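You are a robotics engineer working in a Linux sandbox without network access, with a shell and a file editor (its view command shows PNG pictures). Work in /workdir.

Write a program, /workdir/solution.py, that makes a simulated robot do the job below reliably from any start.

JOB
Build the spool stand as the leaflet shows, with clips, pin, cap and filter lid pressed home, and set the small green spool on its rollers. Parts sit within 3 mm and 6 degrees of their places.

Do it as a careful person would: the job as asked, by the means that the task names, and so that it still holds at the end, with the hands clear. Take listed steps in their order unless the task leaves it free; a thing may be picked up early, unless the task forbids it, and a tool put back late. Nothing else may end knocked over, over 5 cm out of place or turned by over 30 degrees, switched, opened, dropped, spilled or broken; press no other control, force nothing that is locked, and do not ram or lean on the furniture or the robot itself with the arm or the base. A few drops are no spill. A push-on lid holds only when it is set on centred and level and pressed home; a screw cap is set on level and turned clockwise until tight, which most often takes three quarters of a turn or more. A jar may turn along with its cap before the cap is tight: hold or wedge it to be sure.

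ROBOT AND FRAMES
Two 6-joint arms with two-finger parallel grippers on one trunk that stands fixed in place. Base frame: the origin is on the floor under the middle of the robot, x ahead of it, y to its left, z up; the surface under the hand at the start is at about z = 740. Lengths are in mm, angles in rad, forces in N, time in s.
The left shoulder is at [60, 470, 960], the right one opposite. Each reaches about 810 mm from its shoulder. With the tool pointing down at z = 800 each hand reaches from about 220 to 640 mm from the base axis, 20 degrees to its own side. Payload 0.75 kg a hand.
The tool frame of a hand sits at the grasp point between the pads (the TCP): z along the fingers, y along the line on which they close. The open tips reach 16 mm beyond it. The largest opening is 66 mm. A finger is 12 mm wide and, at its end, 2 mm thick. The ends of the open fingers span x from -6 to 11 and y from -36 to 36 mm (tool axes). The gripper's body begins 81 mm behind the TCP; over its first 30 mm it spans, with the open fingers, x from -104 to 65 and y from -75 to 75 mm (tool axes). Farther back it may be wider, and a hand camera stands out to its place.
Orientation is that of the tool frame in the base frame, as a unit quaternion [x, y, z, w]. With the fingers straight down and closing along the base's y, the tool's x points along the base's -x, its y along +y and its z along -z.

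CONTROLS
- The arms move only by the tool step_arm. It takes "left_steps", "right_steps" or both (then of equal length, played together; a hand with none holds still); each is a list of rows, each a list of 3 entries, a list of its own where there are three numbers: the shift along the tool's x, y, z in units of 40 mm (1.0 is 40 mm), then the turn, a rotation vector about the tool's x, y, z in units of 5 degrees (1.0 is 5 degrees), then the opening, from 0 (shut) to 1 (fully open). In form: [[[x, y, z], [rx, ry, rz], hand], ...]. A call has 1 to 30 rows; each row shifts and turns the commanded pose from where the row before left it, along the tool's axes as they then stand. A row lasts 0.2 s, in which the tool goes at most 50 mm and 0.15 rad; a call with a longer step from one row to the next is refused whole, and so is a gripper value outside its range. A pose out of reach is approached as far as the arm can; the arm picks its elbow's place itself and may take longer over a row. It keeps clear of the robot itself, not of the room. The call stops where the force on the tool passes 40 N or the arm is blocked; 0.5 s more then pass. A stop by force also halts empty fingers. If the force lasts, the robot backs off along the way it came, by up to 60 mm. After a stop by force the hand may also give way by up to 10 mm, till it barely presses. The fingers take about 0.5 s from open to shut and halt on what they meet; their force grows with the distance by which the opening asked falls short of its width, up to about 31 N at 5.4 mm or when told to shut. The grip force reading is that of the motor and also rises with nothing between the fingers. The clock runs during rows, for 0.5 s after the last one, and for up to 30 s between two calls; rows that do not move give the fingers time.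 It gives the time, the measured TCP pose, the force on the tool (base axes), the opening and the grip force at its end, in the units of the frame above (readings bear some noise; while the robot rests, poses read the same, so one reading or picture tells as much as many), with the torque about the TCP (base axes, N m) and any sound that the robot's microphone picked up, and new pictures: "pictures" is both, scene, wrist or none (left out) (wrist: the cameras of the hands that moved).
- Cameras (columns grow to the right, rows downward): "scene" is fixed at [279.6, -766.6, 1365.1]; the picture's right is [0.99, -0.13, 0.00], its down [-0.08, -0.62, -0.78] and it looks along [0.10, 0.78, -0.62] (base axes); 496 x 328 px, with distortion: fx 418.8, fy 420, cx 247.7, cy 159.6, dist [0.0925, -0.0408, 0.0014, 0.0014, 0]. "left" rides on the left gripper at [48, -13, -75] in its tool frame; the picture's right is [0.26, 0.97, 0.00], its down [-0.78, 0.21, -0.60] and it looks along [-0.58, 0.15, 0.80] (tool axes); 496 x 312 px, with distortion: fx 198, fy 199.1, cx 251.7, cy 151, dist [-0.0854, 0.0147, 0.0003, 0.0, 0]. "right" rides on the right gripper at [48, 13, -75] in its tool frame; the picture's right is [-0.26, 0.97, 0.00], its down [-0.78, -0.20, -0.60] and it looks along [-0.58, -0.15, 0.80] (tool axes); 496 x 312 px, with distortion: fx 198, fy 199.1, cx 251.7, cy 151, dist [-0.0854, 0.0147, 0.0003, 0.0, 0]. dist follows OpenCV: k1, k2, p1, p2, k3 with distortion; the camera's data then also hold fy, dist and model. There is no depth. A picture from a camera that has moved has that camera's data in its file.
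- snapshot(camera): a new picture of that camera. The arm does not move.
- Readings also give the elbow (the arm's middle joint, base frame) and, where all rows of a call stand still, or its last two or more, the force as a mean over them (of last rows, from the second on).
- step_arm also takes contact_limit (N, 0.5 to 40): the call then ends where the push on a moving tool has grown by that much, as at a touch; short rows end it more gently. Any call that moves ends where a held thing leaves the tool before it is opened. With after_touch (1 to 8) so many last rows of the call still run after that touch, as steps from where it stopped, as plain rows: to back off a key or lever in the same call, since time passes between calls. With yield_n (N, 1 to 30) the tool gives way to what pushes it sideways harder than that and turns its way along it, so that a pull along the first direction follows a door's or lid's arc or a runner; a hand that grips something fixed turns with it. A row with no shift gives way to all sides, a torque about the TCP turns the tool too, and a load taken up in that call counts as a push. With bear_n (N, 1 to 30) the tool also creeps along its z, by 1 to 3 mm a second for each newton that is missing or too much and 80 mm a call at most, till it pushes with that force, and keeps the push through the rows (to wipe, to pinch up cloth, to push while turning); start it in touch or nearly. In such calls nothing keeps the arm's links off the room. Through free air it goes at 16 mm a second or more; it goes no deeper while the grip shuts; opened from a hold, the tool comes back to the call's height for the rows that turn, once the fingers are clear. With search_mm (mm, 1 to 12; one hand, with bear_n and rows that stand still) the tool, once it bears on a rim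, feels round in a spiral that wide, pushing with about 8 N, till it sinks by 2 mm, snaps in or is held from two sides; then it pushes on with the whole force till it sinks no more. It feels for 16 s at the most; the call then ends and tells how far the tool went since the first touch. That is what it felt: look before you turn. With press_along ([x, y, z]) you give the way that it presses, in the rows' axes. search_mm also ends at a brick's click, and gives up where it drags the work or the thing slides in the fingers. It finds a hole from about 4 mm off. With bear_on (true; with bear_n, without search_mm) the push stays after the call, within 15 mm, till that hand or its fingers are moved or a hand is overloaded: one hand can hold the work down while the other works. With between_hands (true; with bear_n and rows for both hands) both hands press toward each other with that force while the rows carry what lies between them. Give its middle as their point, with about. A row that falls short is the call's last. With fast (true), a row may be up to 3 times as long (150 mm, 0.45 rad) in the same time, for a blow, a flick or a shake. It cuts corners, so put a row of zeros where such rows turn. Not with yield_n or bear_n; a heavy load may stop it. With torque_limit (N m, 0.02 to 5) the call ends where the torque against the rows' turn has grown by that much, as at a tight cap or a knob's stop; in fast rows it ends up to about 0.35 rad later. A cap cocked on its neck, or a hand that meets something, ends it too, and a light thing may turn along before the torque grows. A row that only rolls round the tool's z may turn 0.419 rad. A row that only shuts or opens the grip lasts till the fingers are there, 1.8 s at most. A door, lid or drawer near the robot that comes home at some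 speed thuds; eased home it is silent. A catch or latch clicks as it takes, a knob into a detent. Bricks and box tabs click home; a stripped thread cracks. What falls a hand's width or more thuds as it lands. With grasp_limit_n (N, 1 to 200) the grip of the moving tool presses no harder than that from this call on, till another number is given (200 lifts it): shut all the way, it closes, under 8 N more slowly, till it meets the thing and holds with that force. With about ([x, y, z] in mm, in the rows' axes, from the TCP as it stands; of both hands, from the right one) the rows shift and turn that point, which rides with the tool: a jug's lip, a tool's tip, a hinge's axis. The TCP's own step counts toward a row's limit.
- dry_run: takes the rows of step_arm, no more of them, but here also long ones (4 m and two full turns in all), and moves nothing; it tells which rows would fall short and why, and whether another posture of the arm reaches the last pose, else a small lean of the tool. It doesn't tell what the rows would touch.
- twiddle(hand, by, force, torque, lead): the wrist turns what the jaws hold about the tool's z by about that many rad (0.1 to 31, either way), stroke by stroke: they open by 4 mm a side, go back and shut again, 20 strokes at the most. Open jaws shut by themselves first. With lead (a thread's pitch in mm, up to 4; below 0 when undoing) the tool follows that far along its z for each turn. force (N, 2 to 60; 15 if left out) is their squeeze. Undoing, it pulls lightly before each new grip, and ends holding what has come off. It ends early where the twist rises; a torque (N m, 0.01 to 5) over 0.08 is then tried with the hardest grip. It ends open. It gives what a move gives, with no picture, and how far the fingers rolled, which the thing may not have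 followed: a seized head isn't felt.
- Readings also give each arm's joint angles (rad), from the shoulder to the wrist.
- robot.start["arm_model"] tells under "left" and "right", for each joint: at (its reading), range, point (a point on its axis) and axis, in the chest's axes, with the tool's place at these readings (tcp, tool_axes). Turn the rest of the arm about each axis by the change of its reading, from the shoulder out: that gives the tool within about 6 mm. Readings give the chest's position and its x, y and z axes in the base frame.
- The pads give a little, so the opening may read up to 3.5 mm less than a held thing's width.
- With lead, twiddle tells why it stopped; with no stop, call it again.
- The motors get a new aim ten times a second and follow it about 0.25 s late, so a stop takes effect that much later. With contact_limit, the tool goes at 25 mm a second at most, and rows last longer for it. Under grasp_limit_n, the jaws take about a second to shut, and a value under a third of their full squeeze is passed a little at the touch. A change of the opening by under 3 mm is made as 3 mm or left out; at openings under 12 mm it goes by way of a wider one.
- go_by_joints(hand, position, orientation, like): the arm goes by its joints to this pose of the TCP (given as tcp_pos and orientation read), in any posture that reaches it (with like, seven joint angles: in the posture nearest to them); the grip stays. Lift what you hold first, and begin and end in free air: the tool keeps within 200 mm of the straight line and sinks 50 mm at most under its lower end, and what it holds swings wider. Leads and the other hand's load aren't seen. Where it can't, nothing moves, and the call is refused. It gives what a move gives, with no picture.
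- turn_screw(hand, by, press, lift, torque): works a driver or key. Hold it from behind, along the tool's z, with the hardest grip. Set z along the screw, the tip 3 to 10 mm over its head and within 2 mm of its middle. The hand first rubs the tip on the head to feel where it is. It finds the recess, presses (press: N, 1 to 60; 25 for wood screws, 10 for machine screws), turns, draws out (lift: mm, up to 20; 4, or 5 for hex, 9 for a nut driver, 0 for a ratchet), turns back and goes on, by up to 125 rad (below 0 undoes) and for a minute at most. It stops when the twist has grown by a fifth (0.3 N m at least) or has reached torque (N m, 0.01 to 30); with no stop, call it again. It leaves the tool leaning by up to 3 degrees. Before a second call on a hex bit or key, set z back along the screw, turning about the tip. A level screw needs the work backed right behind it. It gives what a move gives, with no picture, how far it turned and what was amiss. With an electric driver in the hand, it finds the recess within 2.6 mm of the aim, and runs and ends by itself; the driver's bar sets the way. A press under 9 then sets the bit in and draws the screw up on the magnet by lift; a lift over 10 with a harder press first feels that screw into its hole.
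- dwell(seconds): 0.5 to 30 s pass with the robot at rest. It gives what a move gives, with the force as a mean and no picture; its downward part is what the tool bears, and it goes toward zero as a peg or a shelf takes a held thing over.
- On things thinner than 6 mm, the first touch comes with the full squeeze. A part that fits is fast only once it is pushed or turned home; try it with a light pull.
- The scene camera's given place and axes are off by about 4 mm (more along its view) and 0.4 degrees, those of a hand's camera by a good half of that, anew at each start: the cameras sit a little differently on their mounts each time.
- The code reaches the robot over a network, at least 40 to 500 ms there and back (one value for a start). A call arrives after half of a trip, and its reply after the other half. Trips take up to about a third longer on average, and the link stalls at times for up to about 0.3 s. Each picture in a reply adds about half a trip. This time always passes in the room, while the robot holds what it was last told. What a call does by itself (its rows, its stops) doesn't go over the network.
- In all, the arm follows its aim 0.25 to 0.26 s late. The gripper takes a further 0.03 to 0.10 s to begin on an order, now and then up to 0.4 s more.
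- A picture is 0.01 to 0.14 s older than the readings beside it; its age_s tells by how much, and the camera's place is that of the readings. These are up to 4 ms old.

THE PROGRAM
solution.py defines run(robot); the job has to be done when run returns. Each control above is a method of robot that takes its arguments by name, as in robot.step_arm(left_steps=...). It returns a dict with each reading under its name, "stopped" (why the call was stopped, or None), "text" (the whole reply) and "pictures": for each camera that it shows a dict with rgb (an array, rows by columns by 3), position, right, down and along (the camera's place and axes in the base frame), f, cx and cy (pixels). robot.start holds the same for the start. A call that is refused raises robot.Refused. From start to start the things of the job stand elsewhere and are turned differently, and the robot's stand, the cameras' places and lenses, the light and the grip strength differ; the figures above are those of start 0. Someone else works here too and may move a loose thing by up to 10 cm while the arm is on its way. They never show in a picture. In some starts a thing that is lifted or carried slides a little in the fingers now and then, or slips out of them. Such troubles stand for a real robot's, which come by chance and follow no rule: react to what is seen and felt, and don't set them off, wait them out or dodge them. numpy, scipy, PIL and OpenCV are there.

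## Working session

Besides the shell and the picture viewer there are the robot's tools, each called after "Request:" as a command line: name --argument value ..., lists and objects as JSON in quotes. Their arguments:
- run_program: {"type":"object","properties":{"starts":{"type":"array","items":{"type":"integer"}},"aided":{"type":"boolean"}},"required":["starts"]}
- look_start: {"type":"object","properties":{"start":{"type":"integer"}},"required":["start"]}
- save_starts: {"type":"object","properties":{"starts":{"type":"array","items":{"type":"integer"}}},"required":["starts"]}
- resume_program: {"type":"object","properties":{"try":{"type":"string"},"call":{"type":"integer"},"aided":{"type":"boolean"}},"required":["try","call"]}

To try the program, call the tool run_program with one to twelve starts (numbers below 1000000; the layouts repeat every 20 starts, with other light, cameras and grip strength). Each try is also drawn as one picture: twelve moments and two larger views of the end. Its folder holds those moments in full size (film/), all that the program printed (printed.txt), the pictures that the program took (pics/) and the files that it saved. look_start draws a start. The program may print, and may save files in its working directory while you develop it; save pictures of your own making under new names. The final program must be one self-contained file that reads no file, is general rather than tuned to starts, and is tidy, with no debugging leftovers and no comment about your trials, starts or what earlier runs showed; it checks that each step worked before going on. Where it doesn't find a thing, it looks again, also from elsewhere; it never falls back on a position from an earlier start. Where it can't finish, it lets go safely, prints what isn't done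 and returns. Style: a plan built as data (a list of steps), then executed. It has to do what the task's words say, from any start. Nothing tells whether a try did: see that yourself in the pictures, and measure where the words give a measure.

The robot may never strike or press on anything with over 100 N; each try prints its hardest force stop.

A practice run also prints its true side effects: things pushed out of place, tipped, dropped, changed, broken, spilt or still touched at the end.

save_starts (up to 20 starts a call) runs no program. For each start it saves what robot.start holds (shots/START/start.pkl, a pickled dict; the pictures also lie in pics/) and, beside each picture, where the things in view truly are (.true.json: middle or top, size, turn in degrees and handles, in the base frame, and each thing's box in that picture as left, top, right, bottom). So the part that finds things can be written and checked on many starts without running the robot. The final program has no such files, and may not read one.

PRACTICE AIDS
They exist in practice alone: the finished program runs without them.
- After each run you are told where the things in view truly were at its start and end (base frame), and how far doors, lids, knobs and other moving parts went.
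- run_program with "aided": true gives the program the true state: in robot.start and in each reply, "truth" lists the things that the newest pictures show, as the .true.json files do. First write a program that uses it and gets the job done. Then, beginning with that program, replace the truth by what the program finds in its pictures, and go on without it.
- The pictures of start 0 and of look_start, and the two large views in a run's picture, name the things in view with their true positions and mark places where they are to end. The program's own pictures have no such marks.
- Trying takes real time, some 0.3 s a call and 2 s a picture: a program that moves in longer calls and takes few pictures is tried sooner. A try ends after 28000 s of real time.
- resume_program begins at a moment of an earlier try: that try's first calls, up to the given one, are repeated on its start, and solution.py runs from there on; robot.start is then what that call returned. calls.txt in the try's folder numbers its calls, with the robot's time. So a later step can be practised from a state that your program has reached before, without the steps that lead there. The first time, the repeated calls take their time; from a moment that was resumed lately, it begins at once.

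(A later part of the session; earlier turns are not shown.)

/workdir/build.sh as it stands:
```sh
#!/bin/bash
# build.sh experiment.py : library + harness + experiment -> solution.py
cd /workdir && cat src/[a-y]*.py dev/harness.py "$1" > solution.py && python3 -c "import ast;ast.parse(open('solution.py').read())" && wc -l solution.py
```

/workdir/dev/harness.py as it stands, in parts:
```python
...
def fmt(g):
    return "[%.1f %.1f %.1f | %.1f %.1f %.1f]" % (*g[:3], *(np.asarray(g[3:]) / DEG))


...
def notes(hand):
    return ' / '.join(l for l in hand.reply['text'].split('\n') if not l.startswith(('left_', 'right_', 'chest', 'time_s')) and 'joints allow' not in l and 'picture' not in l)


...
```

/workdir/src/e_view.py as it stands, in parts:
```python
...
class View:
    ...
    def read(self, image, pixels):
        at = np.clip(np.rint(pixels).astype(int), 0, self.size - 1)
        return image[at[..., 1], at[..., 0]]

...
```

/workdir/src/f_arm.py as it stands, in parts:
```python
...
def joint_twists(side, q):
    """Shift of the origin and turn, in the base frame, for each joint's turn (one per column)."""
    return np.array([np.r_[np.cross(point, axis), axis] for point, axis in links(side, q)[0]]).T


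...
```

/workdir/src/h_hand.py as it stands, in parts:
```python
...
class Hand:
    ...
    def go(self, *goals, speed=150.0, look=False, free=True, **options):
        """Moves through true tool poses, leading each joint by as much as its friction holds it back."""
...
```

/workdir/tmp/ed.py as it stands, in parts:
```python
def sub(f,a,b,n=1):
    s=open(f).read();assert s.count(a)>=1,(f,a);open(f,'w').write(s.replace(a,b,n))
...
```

```bash
cd /workdir && cat src/h_hand.py src/i_sight.py src/j_ground.py
```

```text
# ---------------------------------------------------------------- hands

FULL_OPENING = 66.0
OFFSET_SIGMA = np.array([0.8, 0.8, 0.8, 2.5, 2.5, 3.0]) * DEG
SLACK_SIGMA = np.array([0.6, 0.8, 0.8, 2.5, 2.5, 2.5]) * 1e-3
DRAG = np.array([[0, -12, 7, 0, -6, 0], [5.5, 13, 4, 0, 0, 0]]).T * 1e-3
DRAG_NOISE = np.array([1.0, 2.0, 3.0, 3.0, 4.0, 3.0]) * 1e-3


class Hand:
    """One arm: its readings, its estimated true pose, and moves that allow for the joints' friction."""
    carrier = None
    adrift = False

    def __init__(self, robot, side, belief):
        self.robot, self.side, self.belief = robot, side, belief
        self.offsets, self.slack = Angles(np.zeros(6)), Angles(np.zeros(6))
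        belief.reset(self.offsets, OFFSET_SIGMA)
        belief.reset(self.slack, SLACK_SIGMA)
        self.joints, self.mount, self.cast_colour = None, None, None
        self.take(robot.start)
        self.command, self.grip, self.adrift = self.reading, FULL_OPENING, True
        self.drag, self.drag_cov = DRAG.copy(), np.tile(np.diag([4e-3, 1e-3]) ** 2, (6, 1, 1))
        self.mount = inverse(self.reading) @ self.view.reported
        self.cast_colour = self.view.cast_colour
        self.camera = Body(None, self.mount, self)
        belief.reset(self.camera, spread(3.0, 0.35))
        self.fingers = [Body((name, side), np.eye(4), self) for name in ("tip", "blade") for side in (1, -1)]

    @property
    def pose(self):
        return tool_pose(self.side, self.joints + self.offsets.value + self.slack.value)

    @property
    def position(self):
        return self.pose[:3, 3]

    def twists(self):
        twists = joint_twists(self.side, self.joints + self.offsets.value)
        return [(self.offsets, twists), (self.slack, twists)]

    def take(self, reply):
        """Takes in the readings and the picture of a reply."""
        self.reply, self.view = reply, None
        self.opening, self.squeeze = reply[self.side + "_opening"], reply[self.side + "_finger_force"]
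        self.force = np.array(reply.get(self.side + "_mean force", reply[self.side + "_contact_force"]))
        turn = Rotation.from_quat(reply[self.side + "_orientation"]).as_matrix()
        if self.side in (reply.get("pictures") or {}):
            self.view = View(reply["pictures"][self.side], self.cast_colour)
            if self.mount is not None:
                turn = (self.view.reported @ inverse(self.mount))[:3, :3]
        self.reading = pose(reply[self.side + "_tcp_pos"], turn)
        before, self.joints = self.joints, joints_for(self.side, self.reading)
        if before is not None:
            kept = np.exp(-np.linalg.norm(self.joints - before) / 0.25)
            self.slack.value = self.slack.value * kept
            self.belief.fade(self.slack, kept)
            self.belief.doubt(self.slack, SLACK_SIGMA * np.sqrt(1 - kept ** 2))
        return reply

    def aim(self, goal):
        """The joint readings at which the tool truly has this pose."""
        return joints_for(self.side, goal) - self.offsets.value - self.slack.value

    def send(self, commands, look=False, **options):
        """Plays commanded poses as rows, one pose each."""
        for first in range(0, len(commands), 30):
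            rows, played = [], [self.command] + commands[first:first + 30]
            for last, command in zip(played, played[1:]):
                step = inverse(last) @ command
                rows.append([list(step[:3, 3] / 40), list(rotvec(step) / DEG / 5), self.grip / FULL_OPENING])
            pictures = {"pictures": "wrist"} if look and first + 30 >= len(commands) else {}
            reply = self.take(self.robot.step_arm(**{self.side + "_steps": rows}, **pictures, **options))
            self.command = played[-1]
            if reply["stopped"] or "out of reach" in reply["text"]:
                self.command = min((nudge(a, gap(a, b) * t) for a, b in zip(played, played[1:])
                                    for t in np.linspace(0, 1, 21)),
                                   key=lambda T: np.linalg.norm(T[:3, 3] - self.reading[:3, 3]))
                self.drag_cov[:, 0, 0] += 5e-3 ** 2
                self.adrift = True
                return False
        return True

    def path(self, start, goal, speed):
        """Poses that take the wrist straight to a goal, rolling the way round that it allows."""
        a, b = joints_for(self.side, start), joints_for(self.side, goal)
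        roll = (b[0] - a[0]) - (b[5] - a[5]) - (b[3] * np.cos(b[4]) - a[3] * np.cos(a[4]))
        roll += wrap(heading(goal) - heading(start) - roll)
        start, goal = start @ shift(z=-HAND_LENGTH), goal @ shift(z=-HAND_LENGTH)
        step = gap(start, pose(goal[:3, 3], (spin(Z, -roll) @ goal)[:3, :3]))
        count = int(max(np.linalg.norm(step[:3]), 300 * np.hypot(roll, np.linalg.norm(step[3:]))) / (0.2 * speed)) + 1
        return [nudge(nudge(start, step * t), np.r_[0, 0, 0, 0, 0, roll * t]) @ shift(z=HAND_LENGTH)
                for t in np.arange(1, count + 1) / count]

    def go(self, *goals, speed=150.0, look=False, free=True, **options):
        """Moves through true tool poses, leading each joint by as much as its friction holds it back."""
        start, joints, commands, way = self.pose, self.joints, [], np.zeros(6)
        for goal in goals:
            for T in self.path(start, goal, speed):
                aim = self.aim(T)
                way, joints = np.clip(0.5 * way + (aim - joints) / 1e-3, -1, 1), aim
                commands += self.bridge(commands[-1] if commands else self.command,
                                        tool_pose(self.side, aim + self.drag[:, 0] + way * self.drag[:, 1]))
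            start = goal
        before = self.joints
        arrived = self.send(commands + commands[-1:], look, **options)
        if arrived and free:
            self.learn_drag(way, np.abs(self.joints - before).max())
        return arrived

    @staticmethod
    def bridge(last, command):
        """The command, in as many rows as its distance from the last one asks for."""
        step = gap(last, command)
        count = int(max(np.linalg.norm(step[:3]) / 48, np.linalg.norm(step[3:]) / 0.145)) + 1
        return [nudge(last, step * (k + 1) / count) for k in range(count)]

    def learn_drag(self, way, travel):
        """Updates each joint's sag and friction from how far it came to rest behind its command."""
        behind = joints_for(self.side, self.command) - self.joints
        for drag, cov, lag, sign, noise in zip(self.drag, self.drag_cov, behind, way, DRAG_NOISE):
            cov += np.diag([(0.015 * travel) ** 2 + (0.6 * noise) ** 2, (0.001 * travel) ** 2])
            slope = np.array([1.0, sign])
            gain = cov @ slope / (slope @ cov @ slope + noise ** 2)
            drag += gain * (lag - slope @ drag)
            cov -= np.outer(gain, slope @ cov)

    def settle(self, goal, within, tries=4, look=False):
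        """Goes to a pose and corrects until the readings put the tool near enough to it."""
        for _ in range(tries):
            self.go(goal, speed=80.0)
            if (np.abs(gap(self.pose, goal)[:3]) < within).all():
                break
        if look:
            self.snapshot()

    def bear(self, force, look=False, rows=2, **options):
        """Pushes straight down with this force."""
        self.send([self.command] * rows, look, bear_n=force, press_along=list(-self.pose[2, :3]), **options)
        self.command, self.adrift = self.reading, True

    def resync(self):
        """In free air: makes the robot's commanded pose a known one again."""
        if self.adrift:
            self.take(self.robot.go_by_joints(hand=self.side, position=list(self.command[:3, 3]),
                                              orientation=list(Rotation.from_matrix(self.command[:3, :3]).as_quat())))
            self.adrift = False

    def snapshot(self):
        self.send([self.command], look=True)

    def set_grip(self, opening, look=False, **options):
        self.grip = float(np.clip(opening, 0, FULL_OPENING))
        self.send([self.command] * 3, look, **options)


# ---------------------------------------------------------------- seeing

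RESTING = spread((25, 25, 0.3), (0.2, 0.2, 10))
SHOVED = spread((25, 25, 0), (0, 0, 10))
LEAST_AGREEMENT = {"base": 0.8, "holder": 0.4}
WORK_ZONE = np.array([[230, -620], [680, 680]])


class Sight:
    """Finds things in the hands' pictures, and refines their poses together with the arms' calibration."""

    def __init__(self, belief):
        self.belief, self.vacated = belief, []

    @property
    def bodies(self):
        return [member for member in self.belief.members if isinstance(member, Body) and member.kind]

    def of_kind(self, kind):
        return [body for body in self.bodies if body.kind == kind]

    def placed(self, hand, first):
        """All shapes in the camera's frame, that of the given body first."""
        to_camera = inverse(hand.camera.pose)
        others = [body for body in self.bodies + hand.fingers if body is not first]
        return [(body.shape, to_camera @ body.pose) for body in [first] + others]

    @staticmethod
    def mask_fingers(hand, parts=(FINGER_ROOT,)):
        hand.view.hidden[:] = 0
        for finger in hand.fingers:
            finger.value = shift(y=finger.kind[1] * hand.opening / 2)
        for tip in hand.fingers[:2]:
            for points in parts:
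                corners = carry(inverse(hand.camera.value) @ tip.value, points * (1, tip.kind[1], 1))
                hand.view.hide(corners[ConvexHull(points).simplices], 2)

    def mask_whole_fingers(self, hand):
        self.mask_fingers(hand, (FINGER_ROOT, np.vstack([FINGER_TIP, FINGER_WAIST])))

    def solve(self, hand, sightings, rounds, scale):
        """Gauss-Newton steps on what the picture shows; returns the information about all estimates."""
        for _ in range(rounds):
            matrix, pull = self.prior.copy(), -self.prior @ self.moved
            for body, edges in sightings:
                miss, slopes = edges.misses(hand.view, inverse(hand.camera.pose) @ body.pose)
                weight = edges.strength / (1 + (miss / scale) ** 2) / max(0.6, scale) ** 2
                slopes = np.c_[slopes, edges.outward]
                H, g = slopes.T @ (slopes * weight[:, None]), slopes.T @ (weight * miss)
                bloom = H[:6, 6] / (H[6, 6] + 0.35 ** -2)
                A = self.belief.slopes(hand.camera, body)
                matrix += A.T @ (H[:6, :6] - np.outer(bloom, H[6, :6])) @ A
                pull += A.T @ (g[:6] - bloom * g[6])
            step = np.linalg.solve(matrix, pull)
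            self.belief.correct(step)
            self.moved += step
        return matrix

    def fit(self, hand, patches, reach):
        """Pulls bodies onto their patches and then onto their edges; returns how well the worst one agrees."""
        self.prior, self.moved = np.linalg.inv(self.belief.cov), np.zeros(len(self.belief.cov))
        sightings = [(body, Edges(np.tile(patch.point, (2, 1)), np.eye(2), np.zeros(2), strength=np.full(2, 8.0),
                                  found=np.tile(patch.pixel, (2, 1)))) for body, patch in patches.items() if patch]
        matrix = self.solve(hand, sightings, 3, 6.0)
        for reach in [*np.geomspace(reach, 2, 1 + round(1.5 * np.log2(reach / 2))), 2]:
            sightings = []
            for body in patches:
                placed = self.placed(hand, body)
                sightings.append((body, visible_edges(hand.view, placed, 0)))
                if len(sightings[-1][1].points) < 8:
                    return 0.0
                sightings[-1][1].search(hand.view, placed[0][1], reach)
            matrix = self.solve(hand, sightings, 3, 0.22 * reach)
        cov = np.linalg.inv(matrix)
        self.belief.cov, self.sightings = (cov + cov.T) / 2, sightings
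        self.surprise = self.moved @ self.prior @ self.moved
        if self.surprise > 45:
            return 0.0
        return min(edges.agreement(hand.view, inverse(hand.camera.pose) @ body.pose) for body, edges in sightings)

    def blur(self, hand, body):
        """How uncertain the place of a body in the picture is, in pixels."""
        middle = carry(inverse(hand.camera.pose) @ body.pose, body.shape.middle)
        slopes = np.c_[np.eye(3), -skew(middle)] @ self.belief.slopes(hand.camera, body)
        across = (np.eye(3) - np.outer(unit(middle), unit(middle))) @ slopes
        return np.sqrt(np.trace(across @ self.belief.cov @ across.T)) * hand.view.focal[0] / max(middle[2], 30)

    def calibrate_camera(self, hand):
        """Places the camera on the hand by the tips of the empty fingers; tells whether they showed clearly."""
        self.mask_fingers(hand)
        saved = self.belief.save()
        patches = {tip: match_patch(hand.view, self.placed(hand, tip), 0, 16) for tip in hand.fingers[:2]}
        if all(patches.values()) and self.fit(hand, patches, 5) > 0.75:
            return True
        self.belief.restore(saved)
        return False

    def track(self, hand, body, drift=None):
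        """Refines a body by the newest picture, if need be allowing for a drift; tells whether it was seen."""
        self.mask_fingers(hand)
        saved = self.belief.save()
        for doubt in [np.zeros(6)] + ([] if drift is None else [drift]):
            self.belief.doubt(body, doubt)
            blur = self.blur(hand, body)
            patch = match_patch(hand.view, self.placed(hand, body), 0, min(3 * blur + 4, 60))
            if patch.overlap > 0.3 and patch.area > 25:
                reach = np.clip(2 * blur + 2, 3, patch.reach)
                self.worth = self.fit(hand, {body: patch if blur > 2.5 else None}, reach)
                if self.worth > LEAST_AGREEMENT.get(body.kind, 0.5):
                    return True
            self.belief.restore(saved)
        return False

    def missing(self, hand, body):
        """Whether the picture plainly shows that a body is not where it is believed to be."""
        self.mask_whole_fingers(hand)
        patch = match_patch(hand.view, self.placed(hand, body), 0, min(3 * self.blur(hand, body) + 4, 30))
        return patch.area > 60 and patch.share > 0.6 and patch.overlap < 0.25

    def crowded(self, body):
        """Whether a body stands where another one is, or a holder where a part was taken from."""
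        others = [other.position for other in self.bodies if other is not body]
        if body.kind == "holder":
            others += self.vacated
        return any(np.linalg.norm((other - body.position)[:2]) < (28 if body.kind == "holder" else 14) for other in others)

    def discover(self, hand, kinds):
        """Takes in the things of these kinds, all of one colour, that show in the picture and are not known yet."""
        self.mask_whole_fingers(hand)
        view, found = hand.view, []
        mask = np.uint8((view.labels == COLOUR[SHAPES[kinds[0]].colour]) & (view.hidden == 0))
        _, blobs, stats, centres = cv2.connectedComponentsWithStats(
            cv2.morphologyEx(mask, cv2.MORPH_OPEN, np.ones((3, 3))))
        for blob in 1 + np.argsort(-stats[1:, 4])[:30]:
            rays = view.rays(np.argwhere(blobs == blob)[::1 + stats[blob, 4] // 100, ::-1])
            to_camera = inverse(hand.camera.pose)
            if np.mean(cast([(body.shape, to_camera @ body.pose) for body in self.bodies], rays)[2] >= 0) > 0.3:
                continue
            guesses = [guess for kind in kinds for guess in self.guesses(hand, kind, centres[blob], stats[blob, 4])]
            best, saved = None, self.belief.save()
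            for body, patch in guesses:
                self.belief.reset(body, RESTING)
                agreement = self.fit(hand, {body: patch}, patch.reach)
                patch = match_patch(view, self.placed(hand, body), 0, 1)
                if (agreement > LEAST_AGREEMENT.get(body.kind, 0.5) and patch.overlap > 0.5 and patch.share > 0.5
                        and not self.crowded(body) and (best is None or agreement * patch.overlap > best[0])):
                    best = agreement * patch.overlap, body, self.belief.save()
                self.belief.restore(saved)
            if best:
                self.belief.restore(best[2])
                found.append(best[1])
                best[1].worth = best[0]
        return found

    def guesses(self, hand, kind, pixel, area):
        """The likeliest poses in which a thing of this kind, standing as it should, could make a blob of colour."""
        shape, view, camera = SHAPES[kind], hand.view, hand.camera.pose
        height = REST_HEIGHT.get(kind, TRAY_Z)
        ray = camera[:3, :3] @ view.rays(pixel)
        distance = (height + shape.solids[0].at[2, 3] - camera[2, 3]) / min(ray[2], -1e-3)
        x, y, _ = camera[:3, 3] + ray * distance
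        radius = shape.radius * view.focal[0] / distance
        in_zone = (WORK_ZONE[0] < (x, y)).all() and ((x, y) < WORK_ZONE[1]).all()
        if not (in_zone and 0.05 < area / radius ** 2 < 8 and distance < (600 if kind == "base" else 380)):
            return []
        if kind == "holder":
            ring = pixel + 1.1 * radius * np.array([[np.cos(a), np.sin(a)] for a in np.arange(40) * 9 * DEG])
            disc = view.read(view.labels, pixel + np.linspace(0, 1.1, 12)[:, None, None] * (ring - pixel))
            if (np.mean(view.shows(ring) & (view.read(view.labels, ring) == COLOUR["grey"])) < 0.8
                    or np.mean(disc > COLOUR["steel"]) > 0.02):
                return []
        guesses = []
        for yaw in range(0, min(SYMMETRY.get(kind, 1), 180), 15 if shape.radius > 30 else 30):
            body = Body(kind, flat(x, y, height, yaw * DEG))
            guesses.append((body, match_patch(view, self.placed(hand, body), 0, 4 + 0.5 * radius)))
        guesses = [guess for guess in sorted(guesses, key=lambda guess: -guess[1].overlap)[:2] if guess[1].overlap > 0.3]
        if kind == "base":
            turned = [Body(kind, body.value @ spin(Z, np.pi)) for body, _ in guesses]
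            guesses += [(body, match_patch(view, self.placed(hand, body), 0, 4 + 0.5 * radius)) for body in turned]
        return [guess for guess in guesses if guess[1]]


# ---------------------------------------------------------------- room on the table

CELL, MAP_CORNER, MAP_SIZE = 4.0, np.array([140.0, -340.0]), (150, 190)
BASE_RIM = np.array([[x, y] for x in np.linspace(-114, 114, 13) for y in both(50)]
                    + [[x, y] for x in both(122.5) for y in np.linspace(-42, 42, 5)])


def spots(places, points):
    """Where points of the base come to lie for each of its places (x, y, yaw)."""
    turned = np.exp(1j * places[..., 2:]) * (points[:, 0] + 1j * points[:, 1])
    return places[..., None, :2] + np.stack([turned.real, turned.imag], -1)


class Ground:
    """A map of the bare table, over which the base can slide."""

    def __init__(self):
        self.shots, self.room = [], None

    def add(self, hand, base):
        self.shots.append((hand, hand.joints, hand.view, hand.view.hidden.copy(), base and base.pose))

    def draw(self):
        """Works out, for each cell, how far it is to anything that is not bare table."""
        cells = np.c_[np.indices(MAP_SIZE).reshape(2, -1).T * CELL + MAP_CORNER, np.full(np.prod(MAP_SIZE), TABLE_Z)]
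        bare = np.zeros(len(cells), bool)
        for hand, joints, view, hidden, base in self.shots:
            seen = carry(inverse(tool_pose(hand.side, joints + hand.offsets.value) @ hand.camera.value), cells)
            pixels = view.project(seen)
            near = (seen[:, 2] > 20) & (np.linalg.norm(seen, axis=1) < 480)
            bare |= near & view.shows(pixels) & (view.read(view.labels * (1 - hidden), pixels) == COLOUR["wood"])
            if base is not None:
                bare |= (np.abs(carry(inverse(base), cells)[:, :2]) < (126, 54)).all(1)
        self.room = CELL * (ndimage.distance_transform_edt(ndimage.binary_closing(bare.reshape(MAP_SIZE), iterations=2))
                            - 0.5)

    def room_at(self, points):
        return ndimage.map_coordinates(self.room, np.moveaxis((points - MAP_CORNER) / CELL, -1, 0), order=1)

    def route(self, start, drawback):
        """Places (x, y, yaw) along which the base slides to where the drawback is least."""
        strides, counts = np.array([8, 8, 5 * DEG]), np.array([26, 26, 56])
        places = start + strides * (np.moveaxis(np.indices(2 * counts + 1), 0, -1) - counts)
        middle = self.room_at(places[..., :2]) > 40
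        room = np.full(middle.shape, -1.0)
        room[middle] = self.room_at(spots(places[middle], BASE_RIM)).min(-1)
        away = np.abs((places - start) / strides).max(-1)
        open_ = room > np.where(away < 4, min(room[tuple(counts)] - 1, 4), 4)
        toll = 1 + np.clip(16 - room, 0, None) ** 2 / 20 + np.clip(places[..., 0] - 380, 0, None) / 60
        index = np.arange(room.size).reshape(room.shape)
        ends = np.hstack([np.stack([np.delete(index, k, axis).ravel() for k in (0, -1)]) for axis in range(3)])
        ends = ends[:, open_.ravel()[ends].all(0)]
        cost, before = dijkstra(sparse.csr_matrix((toll.ravel()[ends].mean(0), ends), (room.size,) * 2), False,
                                index[tuple(counts)], return_predecessors=True)
        places, reached = places.reshape(-1, 3), np.flatnonzero(np.isfinite(cost))
        tight = np.clip(12 - room.ravel()[reached], 0, None)
        nodes = [reached[(drawback(places[reached]) + 0.6 * tight + 0.02 * cost[reached]).argmin()]]
        while before[nodes[-1]] >= 0:
            nodes.append(before[nodes[-1]])
        return ndimage.uniform_filter1d(np.pad(places[nodes[::-1]], ((1, 1), (0, 0)), "edge"), 3, 0, mode="nearest")
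```

```bash
cd /workdir && cat src/k_shop.py
```

```text
# ---------------------------------------------------------------- the workshop

FAMILIES = (("cheek",), ("roller",), ("spool",), ("clip",), ("pot", "lid"), ("wad", "cap"), ("pulley",), ("holder",))
CRUISE_Z = 950.0
TIPS = np.array([5.4, 0.0, 15.3])
COMFORT_REACH = 585.0


def lattice(*extents):
    return np.stack(np.meshgrid(*[np.linspace(a, b, 2 + int((b - a) / 14)) for a, b in extents]), -1).reshape(-1, 3)


GRIPPER_BODY = np.vstack([lattice((-17, 17), (-75, 75), (-100, -81)), lattice((20, 65), (-24, 24), (-90, -68)),
                          lattice((-104, 25), (-28, 28), (-140, -103))])
FINGER_SKIN = np.vstack([FINGER_TIP + t * (FINGER_WAIST - FINGER_TIP) for t in np.linspace(0, 1, 9)] + [FINGER_ROOT])


def hand_points(opening):
    return np.vstack([GRIPPER_BODY] + [(FINGER_SKIN + (0, opening / 2, 0)) * (1, side, 1) for side in (1, -1)])


def hold(point, yaw, lean=0.0):
    """The tool's pose with the middle of its finger tips at a point."""
    return shift(*point) @ downward(yaw, lean) @ shift(*-TIPS)


def raised(T, height):
    return shift(z=height) @ T


def bearing(side, point):
    away = point - shoulder(side)
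    return np.arctan2(away[1], away[0])


def viewpoint(hand, target, height, swing):
    """A tool pose whose camera looks at a point from this height, swung aside from the shoulder's line of sight."""
    for lean in np.arange(-10, 41, 5) * DEG:
        camera = downward(bearing(hand.side, target) + swing, lean) @ hand.camera.value
        camera[:3, 3] = target + camera[:3, 2] * height / camera[2, 2]
        if within_reach(hand.side, camera @ inverse(hand.camera.value)):
            return camera @ inverse(hand.camera.value)
    return None


def lean_needed(side, places, point, yaws):
    """The least lean (degrees) that brings a point of the base within reach, leaning along one of these yaws."""
    away = spots(places, np.array([point]))[:, 0] - shoulder(side)[:2]
    far = np.linalg.norm(away, axis=1)
    along = far if yaws is None else np.max(
        [away[:, 0] * np.cos(places[:, 2] + yaw) + away[:, 1] * np.sin(places[:, 2] + yaw) for yaw in yaws], 0)
    room = COMFORT_REACH ** 2 - far ** 2 + along ** 2
    needed = np.where(room > 0, along - np.sqrt(np.abs(room)), HAND_LENGTH)
    return np.arcsin(np.clip(needed / HAND_LENGTH, 0, 1)) / DEG


def awkwardness(places):
    along, square = (0, np.pi), np.arange(4) * np.pi / 2
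    leans = np.array([lean_needed("left", places, (CRADLE_X, y), along) for y in both(SLOT_Y)]
                     + [lean_needed("left", places, (CRADLE_X + x, 0), None) for x in both(NOTCH_X)]
                     + [lean_needed("right", places, (CRADLE_X + x, y), square) for x in both(NOTCH_X) for y in both(SLOT_Y)]
                     + [lean_needed("right", places, (x, 0), None) for x in (POT_X, PIN_X)])
    return leans.max(0) + 0.4 * leans.mean(0)


BASE_HOLDS = [((POT_X, 32.3 * side, -11), yaw, 50.0) for side in (1, -1) for yaw in (0, np.pi)] + [
    ((94.2, 0, -11), yaw, 66.0) for yaw in both(np.pi / 2)]


NUDGED = spread((4, 4, 0), (0, 0, 4))


@dataclass
class Part:
    """How a kind of part is held: its width there, how deep the finger tips go, and the tool's possible yaws."""
    kind: str
    side: str
    width: float
    tips: float
    yaws: tuple = range(0, 360, 20)
    shifts: tuple = (0,)
    rolls: tuple = (0,)

    @property
    def opening(self):
        return min(self.width + 22, FULL_OPENING)

    def holds(self):
        """Poses of the tool in the part's frame, each with a price."""
        for yaw in self.yaws:
            for lean in range(-10, 41, 5):
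                for x in self.shifts:
                    yield hold((x, 0, self.tips), yaw * DEG, lean * DEG), 0.5 * abs(lean) + 0.3 * abs(x)

    def seats(self, place):
        """The equivalent poses of the part in its place on the base, each with a price."""
        return [(flat(*place, yaw * DEG) @ spin(Y, roll * DEG), 0.4 * abs(roll))
                for yaw in range(0, 360, SYMMETRY.get(self.kind, 20)) for roll in self.rolls]


CHEEK = Part("cheek", "left", 7.6, 33, (0, 180), (0, -12, 12))
ROLLER = Part("roller", "left", 22, -6, (90, 270), rolls=range(-30, 31, 5))
CLIP = Part("clip", "right", 14, 13.5, (0, 180))
POT = Part("pot", "right", 30, 20)
WAD = Part("wad", "right", 22, 21)
LID = Part("lid", "right", 36, 5)
PIN = Part("pin", "right", 8, 23)
PULLEY = Part("pulley", "right", 32, 2.5)
CAP = Part("cap", "right", 16, 4.5)
SPOOL = Part("spool", "left", 45, 45, (0, 180))


@dataclass
class Step:
    name: str
    part: Part
    place: tuple
    depth: float
    press: float = 0.0


PLAN = [
    *[Step("cheek", CHEEK, (CRADLE_X, y, -14), 14) for y in both(SLOT_Y)],
    *[Step("roller", ROLLER, (CRADLE_X + x, 0, 20.7), 21.3) for x in both(NOTCH_X)],
    *[Step("clip", CLIP, (CRADLE_X + x, y, 26), 12, 26) for x in both(NOTCH_X) for y in both(SLOT_Y)],
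    Step("pot", POT, (POT_X, 0, -14), 14),
    Step("wad", WAD, (POT_X, 0, 2), 18),
    Step("lid", LID, (POT_X, 0, 14), 6, 26),
    Step("pin", PIN, (PIN_X, 0, -14), 14, 26),
    Step("pulley", PULLEY, (PIN_X, 0, 0), 26),
    Step("cap", CAP, (PIN_X, 0, 16), 10, 26),
    Step("spool", SPOOL, (CRADLE_X, 0, 92.2), 6),
]


class Shop:
    def __init__(self, robot):
        self.belief, self.ground = Belief(), Ground()
        self.sight = Sight(self.belief)
        self.hands = {side: Hand(robot, side, self.belief) for side in ("left", "right")}
        self.base, self.working = None, None
        for hand in self.hands.values():
            self.sight.calibrate_camera(hand)

    def use(self, side):
        """The hand of this side, once the other one is out of its way."""
        if self.working != side:
            self.park(self.hands["left" if side == "right" else "right"])
            self.working = side
        return self.hands[side]

    def park(self, hand):
        self.travel(hand, shift(330, 0.8 * shoulder(hand.side)[1], 1000) @ downward(0))

    def upright_above(self, hand, T, height):
        """The pose at this height above another, drawn in toward the shoulder if it would be out of reach."""
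        T = raised(T, max(0.0, height - T[2, 3]))
        wrist = T[:3, 3] - HAND_LENGTH * T[:3, 2] - shoulder(hand.side)
        level = np.sqrt(max(594.0 ** 2 - wrist[2] ** 2, 0.0))
        return shift(*(wrist[:2] * min(0.0, level / np.linalg.norm(wrist[:2]) - 1))) @ T

    def travel(self, hand, goal, height=CRUISE_Z, look=False):
        """Goes up, across and down to a pose."""
        ways = [self.upright_above(hand, hand.pose, height), self.upright_above(hand, goal, height), goal]
        if hand.adrift:
            hand.go(ways.pop(0), speed=200.0, free=False)
            hand.resync()
        hand.go(*ways, speed=200.0, look=look)

    def clearance(self, T, opening, ignored=()):
        """How near the hand comes to any known thing in this pose."""
        points = carry(T, hand_points(opening))
        near = [body for body in self.sight.bodies if body not in ignored
                and np.linalg.norm(body.position - T[:3, 3]) < 170 + body.shape.radius]
        return min([solid.distance(carry(inverse(body.pose), points)).min()
                    for body in near for solid in body.shape.solids if not solid.cut] + [50.0])

    def look_around(self, hand, target, height, swing):
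        """Looks at a point of the table, and takes in all that shows."""
        T = viewpoint(hand, np.array([*target, TRAY_Z]), height, swing * DEG)
        if T is None:
            return
        self.travel(hand, T, min(T[2, 3], CRUISE_Z), look=True)
        for body in self.sight.bodies:
            if body is self.base:
                self.sight.track(hand, body, SHOVED)
            elif body.carrier is None and np.linalg.norm(body.position - hand.position) < 330:
                if not self.sight.track(hand, body) and self.sight.missing(hand, body):
                    self.belief.drop(body)
        self.base = self.base or next(iter(self.sight.discover(hand, ("base",))), None)
        for kinds in FAMILIES:
            self.sight.discover(hand, kinds)
        self.sight.mask_whole_fingers(hand)
        self.ground.add(hand, self.base)

    def home_in(self, hand, bodies, goal, within, looks=4):
        """Corrects the hand by its pictures of these bodies until it is near enough to a goal that depends on them."""
        for _ in range(looks):
            if not all([self.sight.track(hand, body, SHOVED) for body in bodies]):
                return False
            shot(self, hand, 'home')
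            print('  home', fmt(gap(hand.pose, goal())))
            if (np.abs(gap(hand.pose, goal())[:3]) < within).all():
                break
            hand.settle(goal(), within, look=True)
        return True

    def hindrance(self, hand, T, opening, ignored):
        """A price for working in this pose, rising as the hand nears things or the ends of its reach."""
        if not (within_reach(hand.side, T) and within_reach(hand.side, raised(T, 30))):
            return np.inf
        q, room = joints_for(hand.side, T), self.clearance(T, opening, ignored)
        back = carry(T, GRIPPER_BODY) @ (1, 0, -0.3) + 0.3 * TABLE_Z
        return (max(0, 12 - room) ** 2 / 2 + 20 * max(0, 0.75 - q[2]) + 1.5 * abs(q[5]) + max(0, back.max() - 590) / 5)

    def best_way(self, hand, bodies, part, seats):
        """Which body to take, by which hold, and to which of the equivalent seats."""
        prices, options = {}, []
        for body in bodies:
            for grip, price in part.holds():
                price += self.hindrance(hand, body.pose @ grip, part.opening, [body])
                for seat, more in seats if np.isfinite(price) else []:
                    T = self.base.pose @ seat @ grip
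                    key = tuple(np.round(T.ravel(), 2))
                    if key not in prices:
                        prices[key] = self.hindrance(hand, T, part.width + 8, [body])
                    options.append((price + more + prices[key], body, grip, seat))
        return min(options, key=lambda option: option[0])

    def pick(self, hand, body, part, grip):
        hand.grip = part.opening
        self.travel(hand, self.upright_above(hand, body.pose @ grip, (body.pose @ grip)[2, 3] + 50), look=True)
        print('  seen', self.sight.track(hand, body, NUDGED), '%.2f' % self.sight.worth)
        shot(self, hand, 'hover')
        hand.go(raised(body.pose @ grip, 25), body.pose @ grip, speed=80, look=True)
        print('  seen', self.sight.track(hand, body, NUDGED), '%.2f' % self.sight.worth, fmt(gap(hand.pose, body.pose @ grip)))
        shot(self, hand, 'around', True)
        if np.abs(gap(hand.pose, body.pose @ grip)[:3]).max() > 1.0:
            hand.settle(body.pose @ grip, 1.0)
        print('  settled', fmt(gap(hand.pose, body.pose @ grip)))
        hand.set_grip(0, look=True)
        self.belief.doubt(body, spread((1.0, 1.0, 0.2), (0.7, 0.7, 1.5)))
        print('  shut', hand.opening, self.sight.track(hand, body, NUDGED), '%.2f' % self.sight.worth, fmt(gap(hand.pose, body.pose @ grip)))
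        shot(self, hand, 'shut', True)
        self.sight.vacated.append(body.position)
        self.belief.hand_over(body, hand)
        self.belief.doubt(body, spread((0.3, 0.3, 0.3), (1.0, 1.0, 1.0)))
        hand.go(raised(hand.pose, 30), speed=80)

    def place_of_base(self):
        return np.r_[self.base.position[:2], heading(self.base.pose)]

    def best_base_hold(self, route):
        """The hand and hold that take the base farthest along its route."""
        options = []
        for side in self.hands:
            for point, yaw, opening in BASE_HOLDS:
                outer = np.array([point[:2]]) + unit(np.array([point[0] - POT_X, point[1]])) * (opening / 2 + 4)
                room = self.ground.room_at(spots(route, outer))[:, 0]
                for lean in np.arange(-20, 31, 10) * DEG:
                    grip, count = hold(point, yaw, lean), 0
                    tools = [flat(x, y, DECK_Z, turn) @ grip for x, y, turn in route]
                    if not within_reach(side, raised(tools[0], 50)) or room[0] < 3:
                        continue
                    while (count < len(route) and within_reach(side, tools[count]) and room[count] > 1 and
                           abs(joints_for(side, tools[count])[5] - joints_for(side, tools[max(count - 1, 0)])[5]) < 1):
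                        count += 1
                    options.append((count - 0.1 * abs(lean) / DEG, count, side, grip, opening))
        return max(options, key=lambda option: option[0])[1:]

    def slide_base(self):
        for _ in range(6):
            self.ground.draw()
            route = self.ground.route(self.place_of_base(), awkwardness)
            now, then = awkwardness(route[[0, -1]])
            print('route', len(route), route[0] * (1, 1, 1 / DEG), route[-1] * (1, 1, 1 / DEG), now, then)
            if now < then + 4:
                return
            count, side, grip, opening = self.best_base_hold(route)
            print('hold', count, side, grip[:3, 3], grip[:3, 2])
            hand = self.use(side)
            hand.grip = opening
            self.travel(hand, raised(self.base.pose @ grip, 50), look=True)
            if not self.home_in(hand, [self.base], lambda: raised(self.base.pose @ grip, 22), (1.5, 1.5, 4)):
                print('lost base')
                return
            print('down', hand.go(self.base.pose @ grip, speed=60, contact_limit=14), fmt(gap(hand.pose, self.base.pose @ grip)))
            hand.set_grip(0)
            print('opening', hand.opening, hand.squeeze)
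            self.belief.doubt(self.base, spread((1.5, 1.5, 0), (0, 0, 1)))
            grip = inverse(self.base.pose) @ hand.pose
            tools = [flat(x, y, DECK_Z, turn) @ grip for x, y, turn in route[:count]]
            print('slide', hand.go(*tools, speed=60), fmt(gap(hand.pose, tools[-1])), hand.force, hand.opening)
            T = hand.pose @ inverse(grip)
            self.base.value = flat(T[0, 3], T[1, 3], DECK_Z, heading(T))
            self.belief.doubt(self.base, spread((6, 6, 0), (0, 0, 4)))
            hand.go(hand.pose)
            hand.set_grip(opening)
            hand.go(raised(hand.pose, 60), look=True)
            print('seen', self.sight.track(hand, self.base, SHOVED), fmt(gap(flat(*route[count - 1, :2], DECK_Z, route[count - 1, 2]), self.base.pose)))
            shot(self, hand, 'slid', True)
            self.sight.mask_whole_fingers(hand)
            self.ground.add(hand, self.base)
```

```bash
cd /workdir && cat dev/harness.py dev/e2.py dev/e7.py; cat dev_vis.py; cat tmp/ed.py
```

```text
# ================================================================ DEV HARNESS
import io, pickle, time, traceback, os
np.set_printoptions(suppress=True, precision=1, linewidth=170)


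class Tap:
    def __init__(self, robot, calls=0):
        self._robot, self.calls, self.pics, self.last = robot, calls, 0, robot.start

    def __getattr__(self, name):
        f = getattr(self._robot, name)
        if name not in ("step_arm", "dwell", "go_by_joints", "snapshot", "dry_run", "twiddle"):
            return f

        def call(*a, **k):
            self.calls += 1
            r = f(*a, **k)
            self.last = r
            self.pics += len(r.get("pictures") or {})
            return r
        return call


class Pk(pickle.Pickler):
    def persistent_id(self, o):
        if isinstance(o, Tap) or type(o).__name__ == 'NoRobot':
            return ("robot", "")
        if isinstance(o, type) and globals().get(o.__name__) is o and o.__module__ == __name__:
            return ("cls", o.__name__)
        return None


class NoRobot:
    calls = 0


def dump(obj, name):
    with open(name, "wb") as f:
        Pk(f, 4).dump(obj)


def load(name, robot=None):
    class Un(pickle.Unpickler):
        def persistent_load(self, p):
            return (robot or NoRobot()) if p[0] == "robot" else globals()[p[1]]
    with open(name, "rb") as f:
        return Un(f).load()


def _view_state(v):
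    d = dict(v.__dict__)
    d["light"] = np.float16(d["light"])
    return d


def _view_restore(v, d):
    v.__dict__.update(d)
    v.light = np.float32(v.light)


View.__getstate__, View.__setstate__ = _view_state, _view_restore
Hand.__getstate__ = lambda h: {**h.__dict__, "reply": {k: v for k, v in h.reply.items() if k != "pictures"}}


def draw(hand, sightings, scale=2, hidden=True):
    v = hand.view
    im = (np.clip(v.light, 0, 1) ** (1 / 2.4) * 255).astype(np.uint8)[..., ::-1].copy()
    im = cv2.resize(im, None, fx=scale, fy=scale, interpolation=cv2.INTER_CUBIC)
    for b, e in sightings:
        T = inverse(hand.camera.pose) @ b.pose
        px = v.project(carry(T, e.points))
        good = (np.abs(e.misses(v, T)[0]) < 1) & (e.strength > 0.1) if e.strength is not None else np.ones(len(px), bool)
        for p, g in zip(px, good):
            cv2.circle(im, tuple(int(a) for a in np.rint(((p + 0.5) * scale - 0.5) * 8)), 6, (0, 255, 0) if g else (0, 0, 255), -1, cv2.LINE_AA, 3)
    return im[::-1, ::-1].copy()


def overlay(sight, hand, scale=2, bodies=None):
    out = []
    sight.mask_fingers(hand)
    for b in (sight.bodies if bodies is None else bodies):
        placed = sight.placed(hand, b)
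        if carry(placed[0][1], b.shape.middle)[2] > 10:
            e = visible_edges(hand.view, placed, 0)
            if len(e.points) > 1:
                e.search(hand.view, placed[0][1], 2)
                out.append((b, e))
    return draw(hand, out, scale)


def shot(shop, hand, tag, state=False):
    name = "v%04d_%s" % (hand.robot.calls, tag)
    cv2.imwrite(name + ".jpg", overlay(shop.sight, hand), [cv2.IMWRITE_JPEG_QUALITY, 88])
    if state:
        dump(shop, name + ".pkl")


def fmt(g):
    return "[%.1f %.1f %.1f | %.1f %.1f %.1f]" % (*g[:3], *(np.asarray(g[3:]) / DEG))


def raw(hand, tag):
    cv2.imwrite("r%04d_%s.png" % (hand.robot.calls, tag), hand.reply["pictures"][hand.side]["rgb"][::-1, ::-1, 2::-1])


def resume(robot, path):
    robot = Tap(robot, int(''.join(c for c in os.path.basename(path) if c.isdigit())[:4]))
    return robot, load('/workdir/runs/' + path, robot)


def notes(hand):
    return ' / '.join(l for l in hand.reply['text'].split('\n') if not l.startswith(('left_', 'right_', 'chest', 'time_s')) and 'joints allow' not in l and 'picture' not in l)


LOG = []
_send = Hand.send


def _logged_send(self, commands, look=False, **options):
    ok = _send(self, commands, look, **options)
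    r = self.reply
    LOG.append(dict(call=self.robot.calls, side=self.side, command=self.command, reading=self.reading, force=self.force, pose=self.pose,
                    torque=np.array(r[self.side + "_torque"]), notes=notes(self), options=options, t=r["time_s"], ok=ok, last=commands[-1]))
    return ok


Hand.send = _logged_send


def save_log():
    pickle.dump(LOG, open('log.pkl', 'wb'))


def run(robot):
    robot = Tap(robot)
    shop = Shop(robot)
    S = shop.sight
    for side, sgn in (('right', -1), ('left', 1)):
        h = shop.use(side)
        views = [((420, 50), 300, 0), ((420, 50), 220, 40 * sgn), ((400, 50), 200, -35 * sgn),
                 ((430, 300 * sgn), 260, 0), ((460, 300 * sgn), 250, 40), ((430, 300 * sgn), 240, -40)]
        for v in views:
            shop.look_around(h, *v)
        print('offsets', h.offsets.value / DEG)
    print(' '.join('%s%s' % (b.kind, b.position[:2]) for b in S.bodies))
    dump(shop, 'ck%03d.pkl' % robot.calls)
    shop.slide_base()
    dump(shop, 'ck%03d.pkl' % robot.calls)
    part = Part('cheek', 'left', 7.6, 33, 180, (0, -15, 15))
    h = shop.use('left')
    price, body, grip, seat = shop.best_way(h, S.of_kind('cheek'), part, [flat(CRADLE_X, -SLOT_Y, -14, a) for a in (0, np.pi)])
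    print(price, body.position, grip[:3, 3], grip[:3, 2])
    shop.pick(h, body, part, grip)
    goal = lambda z: shop.base.pose @ raised(seat, 14 + z) @ inverse(body.value)
    shop.travel(h, goal(40), look=True)
    for z in (4, 4, 4):
        print('track', S.track(h, shop.base), S.track(h, body), S.worth, fmt(gap(inverse(shop.base.pose) @ body.pose, raised(seat, 14))))
        shot(shop, h, 'over', True)
        h.settle(goal(z), 0.5, look=True)
    print('track', S.track(h, shop.base), S.track(h, body), S.worth, fmt(gap(inverse(shop.base.pose) @ body.pose, raised(seat, 14))))
    shop.seat, shop.held = seat, body
    dump(shop, 'ck%03d.pkl' % robot.calls)
    print(h.go(goal(-25), speed=20, contact_limit=10, look=True), h.force, fmt(gap(inverse(shop.base.pose) @ body.pose, raised(seat, 14))))
    print(h.reply['text'][-400:])
    print('track', S.track(h, shop.base), S.track(h, body), S.worth, fmt(gap(inverse(shop.base.pose) @ body.pose, raised(seat, 14))))
    shot(shop, h, 'down', True)


def do_step(shop, step):
    S, part = shop.sight, step.part
    h = shop.use(part.side)
    if part is PIN and not S.of_kind('pin'):
        holder = S.of_kind('holder')[0]
        shop.belief.reset(Body('pin', holder.value), spread((3, 3, 0.5), (0.5, 0.5, 1)))
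    price, body, grip, seat = shop.best_way(h, [b for b in S.of_kind(part.kind) if b.carrier is None], part, part.seats(step.place))
    print('== %s call %d price %.1f lean %.0f/%.0f' % (step.name, h.robot.calls, price, np.arccos(-grip[2, 2]) / DEG, np.arccos(-(seat @ grip)[2, 2]) / DEG))
    shop.pick(h, body, part, grip)
    goal = lambda z: shop.base.pose @ raised(seat, z) @ inverse(body.value)
    off = lambda: gap(seat, inverse(shop.base.pose) @ body.pose)
    def see(tag):
        shop.belief.doubt(shop.base, spread((0.2, 0.2, 0), (0, 0, 0.1)))
        shop.belief.doubt(body, spread((0.15, 0.05, 0.15), 0.3))
        a = S.track(h, shop.base, NUDGED); wa = S.worth
        b = S.track(h, body, spread((2, 0.5, 2), (2, 5, 2)))
        print('  %s %d/%.2f %d/%.2f' % (tag, a, wa, b, S.worth), fmt(off()), 'F', h.force, 'in hand', body.value[:3, 3])
        shot(shop, h, step.name + '_' + tag, True)
    shop.travel(h, shop.upright_above(h, goal(0), goal(step.depth + 35)[2, 3]), CRUISE_Z + 90 * (part is SPOOL), look=True)
    see('high')
    for attempt in range(6):
        h.go(goal(step.depth + 6), speed=60, look=attempt % 2 == 0)
        if attempt % 2 == 0:
            see('low')
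        h.go(goal(step.depth - 6), speed=30, free=False)
        print('  try', fmt(off()), h.force, notes(h))
        if off()[2] > step.depth - 2.5 and attempt % 2 and part is not CHEEK:
            h.bear(8, search_mm=4)
            print('  search', fmt(off()), h.force, notes(h))
        if off()[2] < step.depth - 2.5:
            break
        h.go(goal(step.depth + 15), speed=60, free=False)
    h.go(goal(-4 if part is not WAD else 0), speed=30, free=False, look=True)
    see('in')
    if step.press:
        for over in (10, 16, 22, 28):
            h.go(goal(-over), speed=30, free=False)
            print('  press', over, fmt(off()), h.force, notes(h))
        h.go(h.pose, free=False, look=True)
        see('pressed')
    shop.belief.hand_over(body, shop.base)
    shop.belief.doubt(body, spread((0.7, 0.7, 5 if part is WAD else 1), 2))
    h.go(h.pose, free=False)
    h.set_grip(part.width + 12)
    h.go(raised(h.pose, 45), speed=80, look=True)
    see('left')


def run(robot):
    robot, shop = resume(robot, '014_start2/ck038.pkl')
    try:
        for k, step in enumerate(PLAN[:8]):
            do_step(shop, step)
            dump(shop, 'ck%03d.pkl' % robot.calls)
    finally:
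        save_log()
    print('done\n' * 30)
import glob,pickle,sys,time,json
for f in sorted(glob.glob('/workdir/src/[a-y]*.py'))+['/workdir/dev/harness.py']: exec(compile(open(f).read(),f,'exec'))
from tools_montage import montage
np.set_printoptions(suppress=True,precision=2,linewidth=170)
NAMES={'spool stand base':'base','side cheek':'cheek','spool roller':'roller','filter pot':'pot','filter wad':'wad','guide pulley':'pulley','small green spool':'spool','axle clip':'clip','filter lid':'lid','pulley pin':'holder','pin cap':'cap'}
def start_truth(i):
    T={}
    for c in ['scene','left','right']:
        for t in json.load(open(f'/workdir/shots/{i%20}/pics/000_{c}.true.json'))['things']:
            if t['name'] in NAMES: T[(t['name'],tuple(t['centre']))]=(NAMES[t['name']],flat(*t['centre'][:2],REST_HEIGHT.get(NAMES[t['name']],744),t['yaw']*DEG))
    return list(T.values())
def error_of(b,truth):
    c=[T for k,T in truth if k==b.kind]
    if not c: return np.full(4,np.nan)
    T=min(c,key=lambda T:np.linalg.norm(T[:3,3]-b.position))
    return np.r_[b.position-T[:3,3],wrap(heading(b.pose)-heading(T),SYMMETRY.get(b.kind,1e-3)*DEG)/DEG]
def sub(f,a,b,n=1):
    s=open(f).read();assert s.count(a)>=1,(f,a);open(f,'w').write(s.replace(a,b,n))
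def between(f,a,b,new):
    s=open(f).read();i=s.index(a);j=s.index(b,i+1) if b else len(s);open(f,'w').write(s[:i]+new+s[j:])
```

```bash
cd /workdir && python3 - <<'E'
exec(open('tmp/ed.py').read())
sub('src/h_hand.py','DRAG_NOISE =','STIFFNESS = np.array([70, 280, 280, 33, 110, 15]) * 1e3\nDRAG_NOISE =')
sub('src/h_hand.py','def go(self, *goals, speed=150.0, look=False, free=True, **options):','def go(self, *goals, speed=150.0, look=False, free=True, push=0.0, **options):')
sub('src/h_hand.py','''        start, joints, commands, way = self.pose, self.joints, [], np.zeros(6)
''','''        start, joints, commands, way = self.pose, self.joints, [], np.zeros(6)
        give = np.r_[-Z, np.cross(self.position, -Z)] @ joint_twists(self.side, joints) * push / STIFFNESS
''')
sub('src/h_hand.py','aim + self.drag[:, 0] + way * self.drag[:, 1]))','aim + give + self.drag[:, 0] + way * self.drag[:, 1]))')
sub('src/h_hand.py','if arrived and free:','if arrived and free and not push:')
sub('src/h_hand.py','''                self.drag_cov[:, 0, 0] += 5e-3 ** 2
''','''                if "measured one" in reply["text"]:
                    self.command = self.reading
                self.drag_cov[:, 0, 0] += 5e-3 ** 2
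''')
s=open('dev/e7.py').read()
s=s.replace('''        for over in (10, 16, 22, 28):
            h.go(goal(-over), speed=30, free=False)
            print('  press', over, fmt(off()), h.force, notes(h))
''','''        for f in (6, 12, 18, 24, 30):
            h.go(goal(-2), speed=30, push=f)
            print('  press', f, fmt(off()), h.force, notes(h))
            if 'snap' in h.reply['text']:
                break
''').replace("'014_start2/ck038.pkl'","'019_start2/ck174.pkl'").replace("PLAN[:8]","PLAN[8:]")
open('dev/e8.py','w').write(s)
E
./build.sh dev/e8.py; grep -n "snap" runs/019_start2/printed.txt | head -3
```

```text
1593 solution.py
85:  press 16 [0.1 3.4 -0.3 | 0.5 -0.1 -0.0] [-2.8 -3.8 20. ] heard: snap / stops so far: 1, the hardest at 40 N
99:  press 10 [0.5 2.7 -0.1 | 0.8 -0.0 0.0] [ 4.8  5.3 13.6] heard: snap / stops so far: 1, the hardest at 40 N
```

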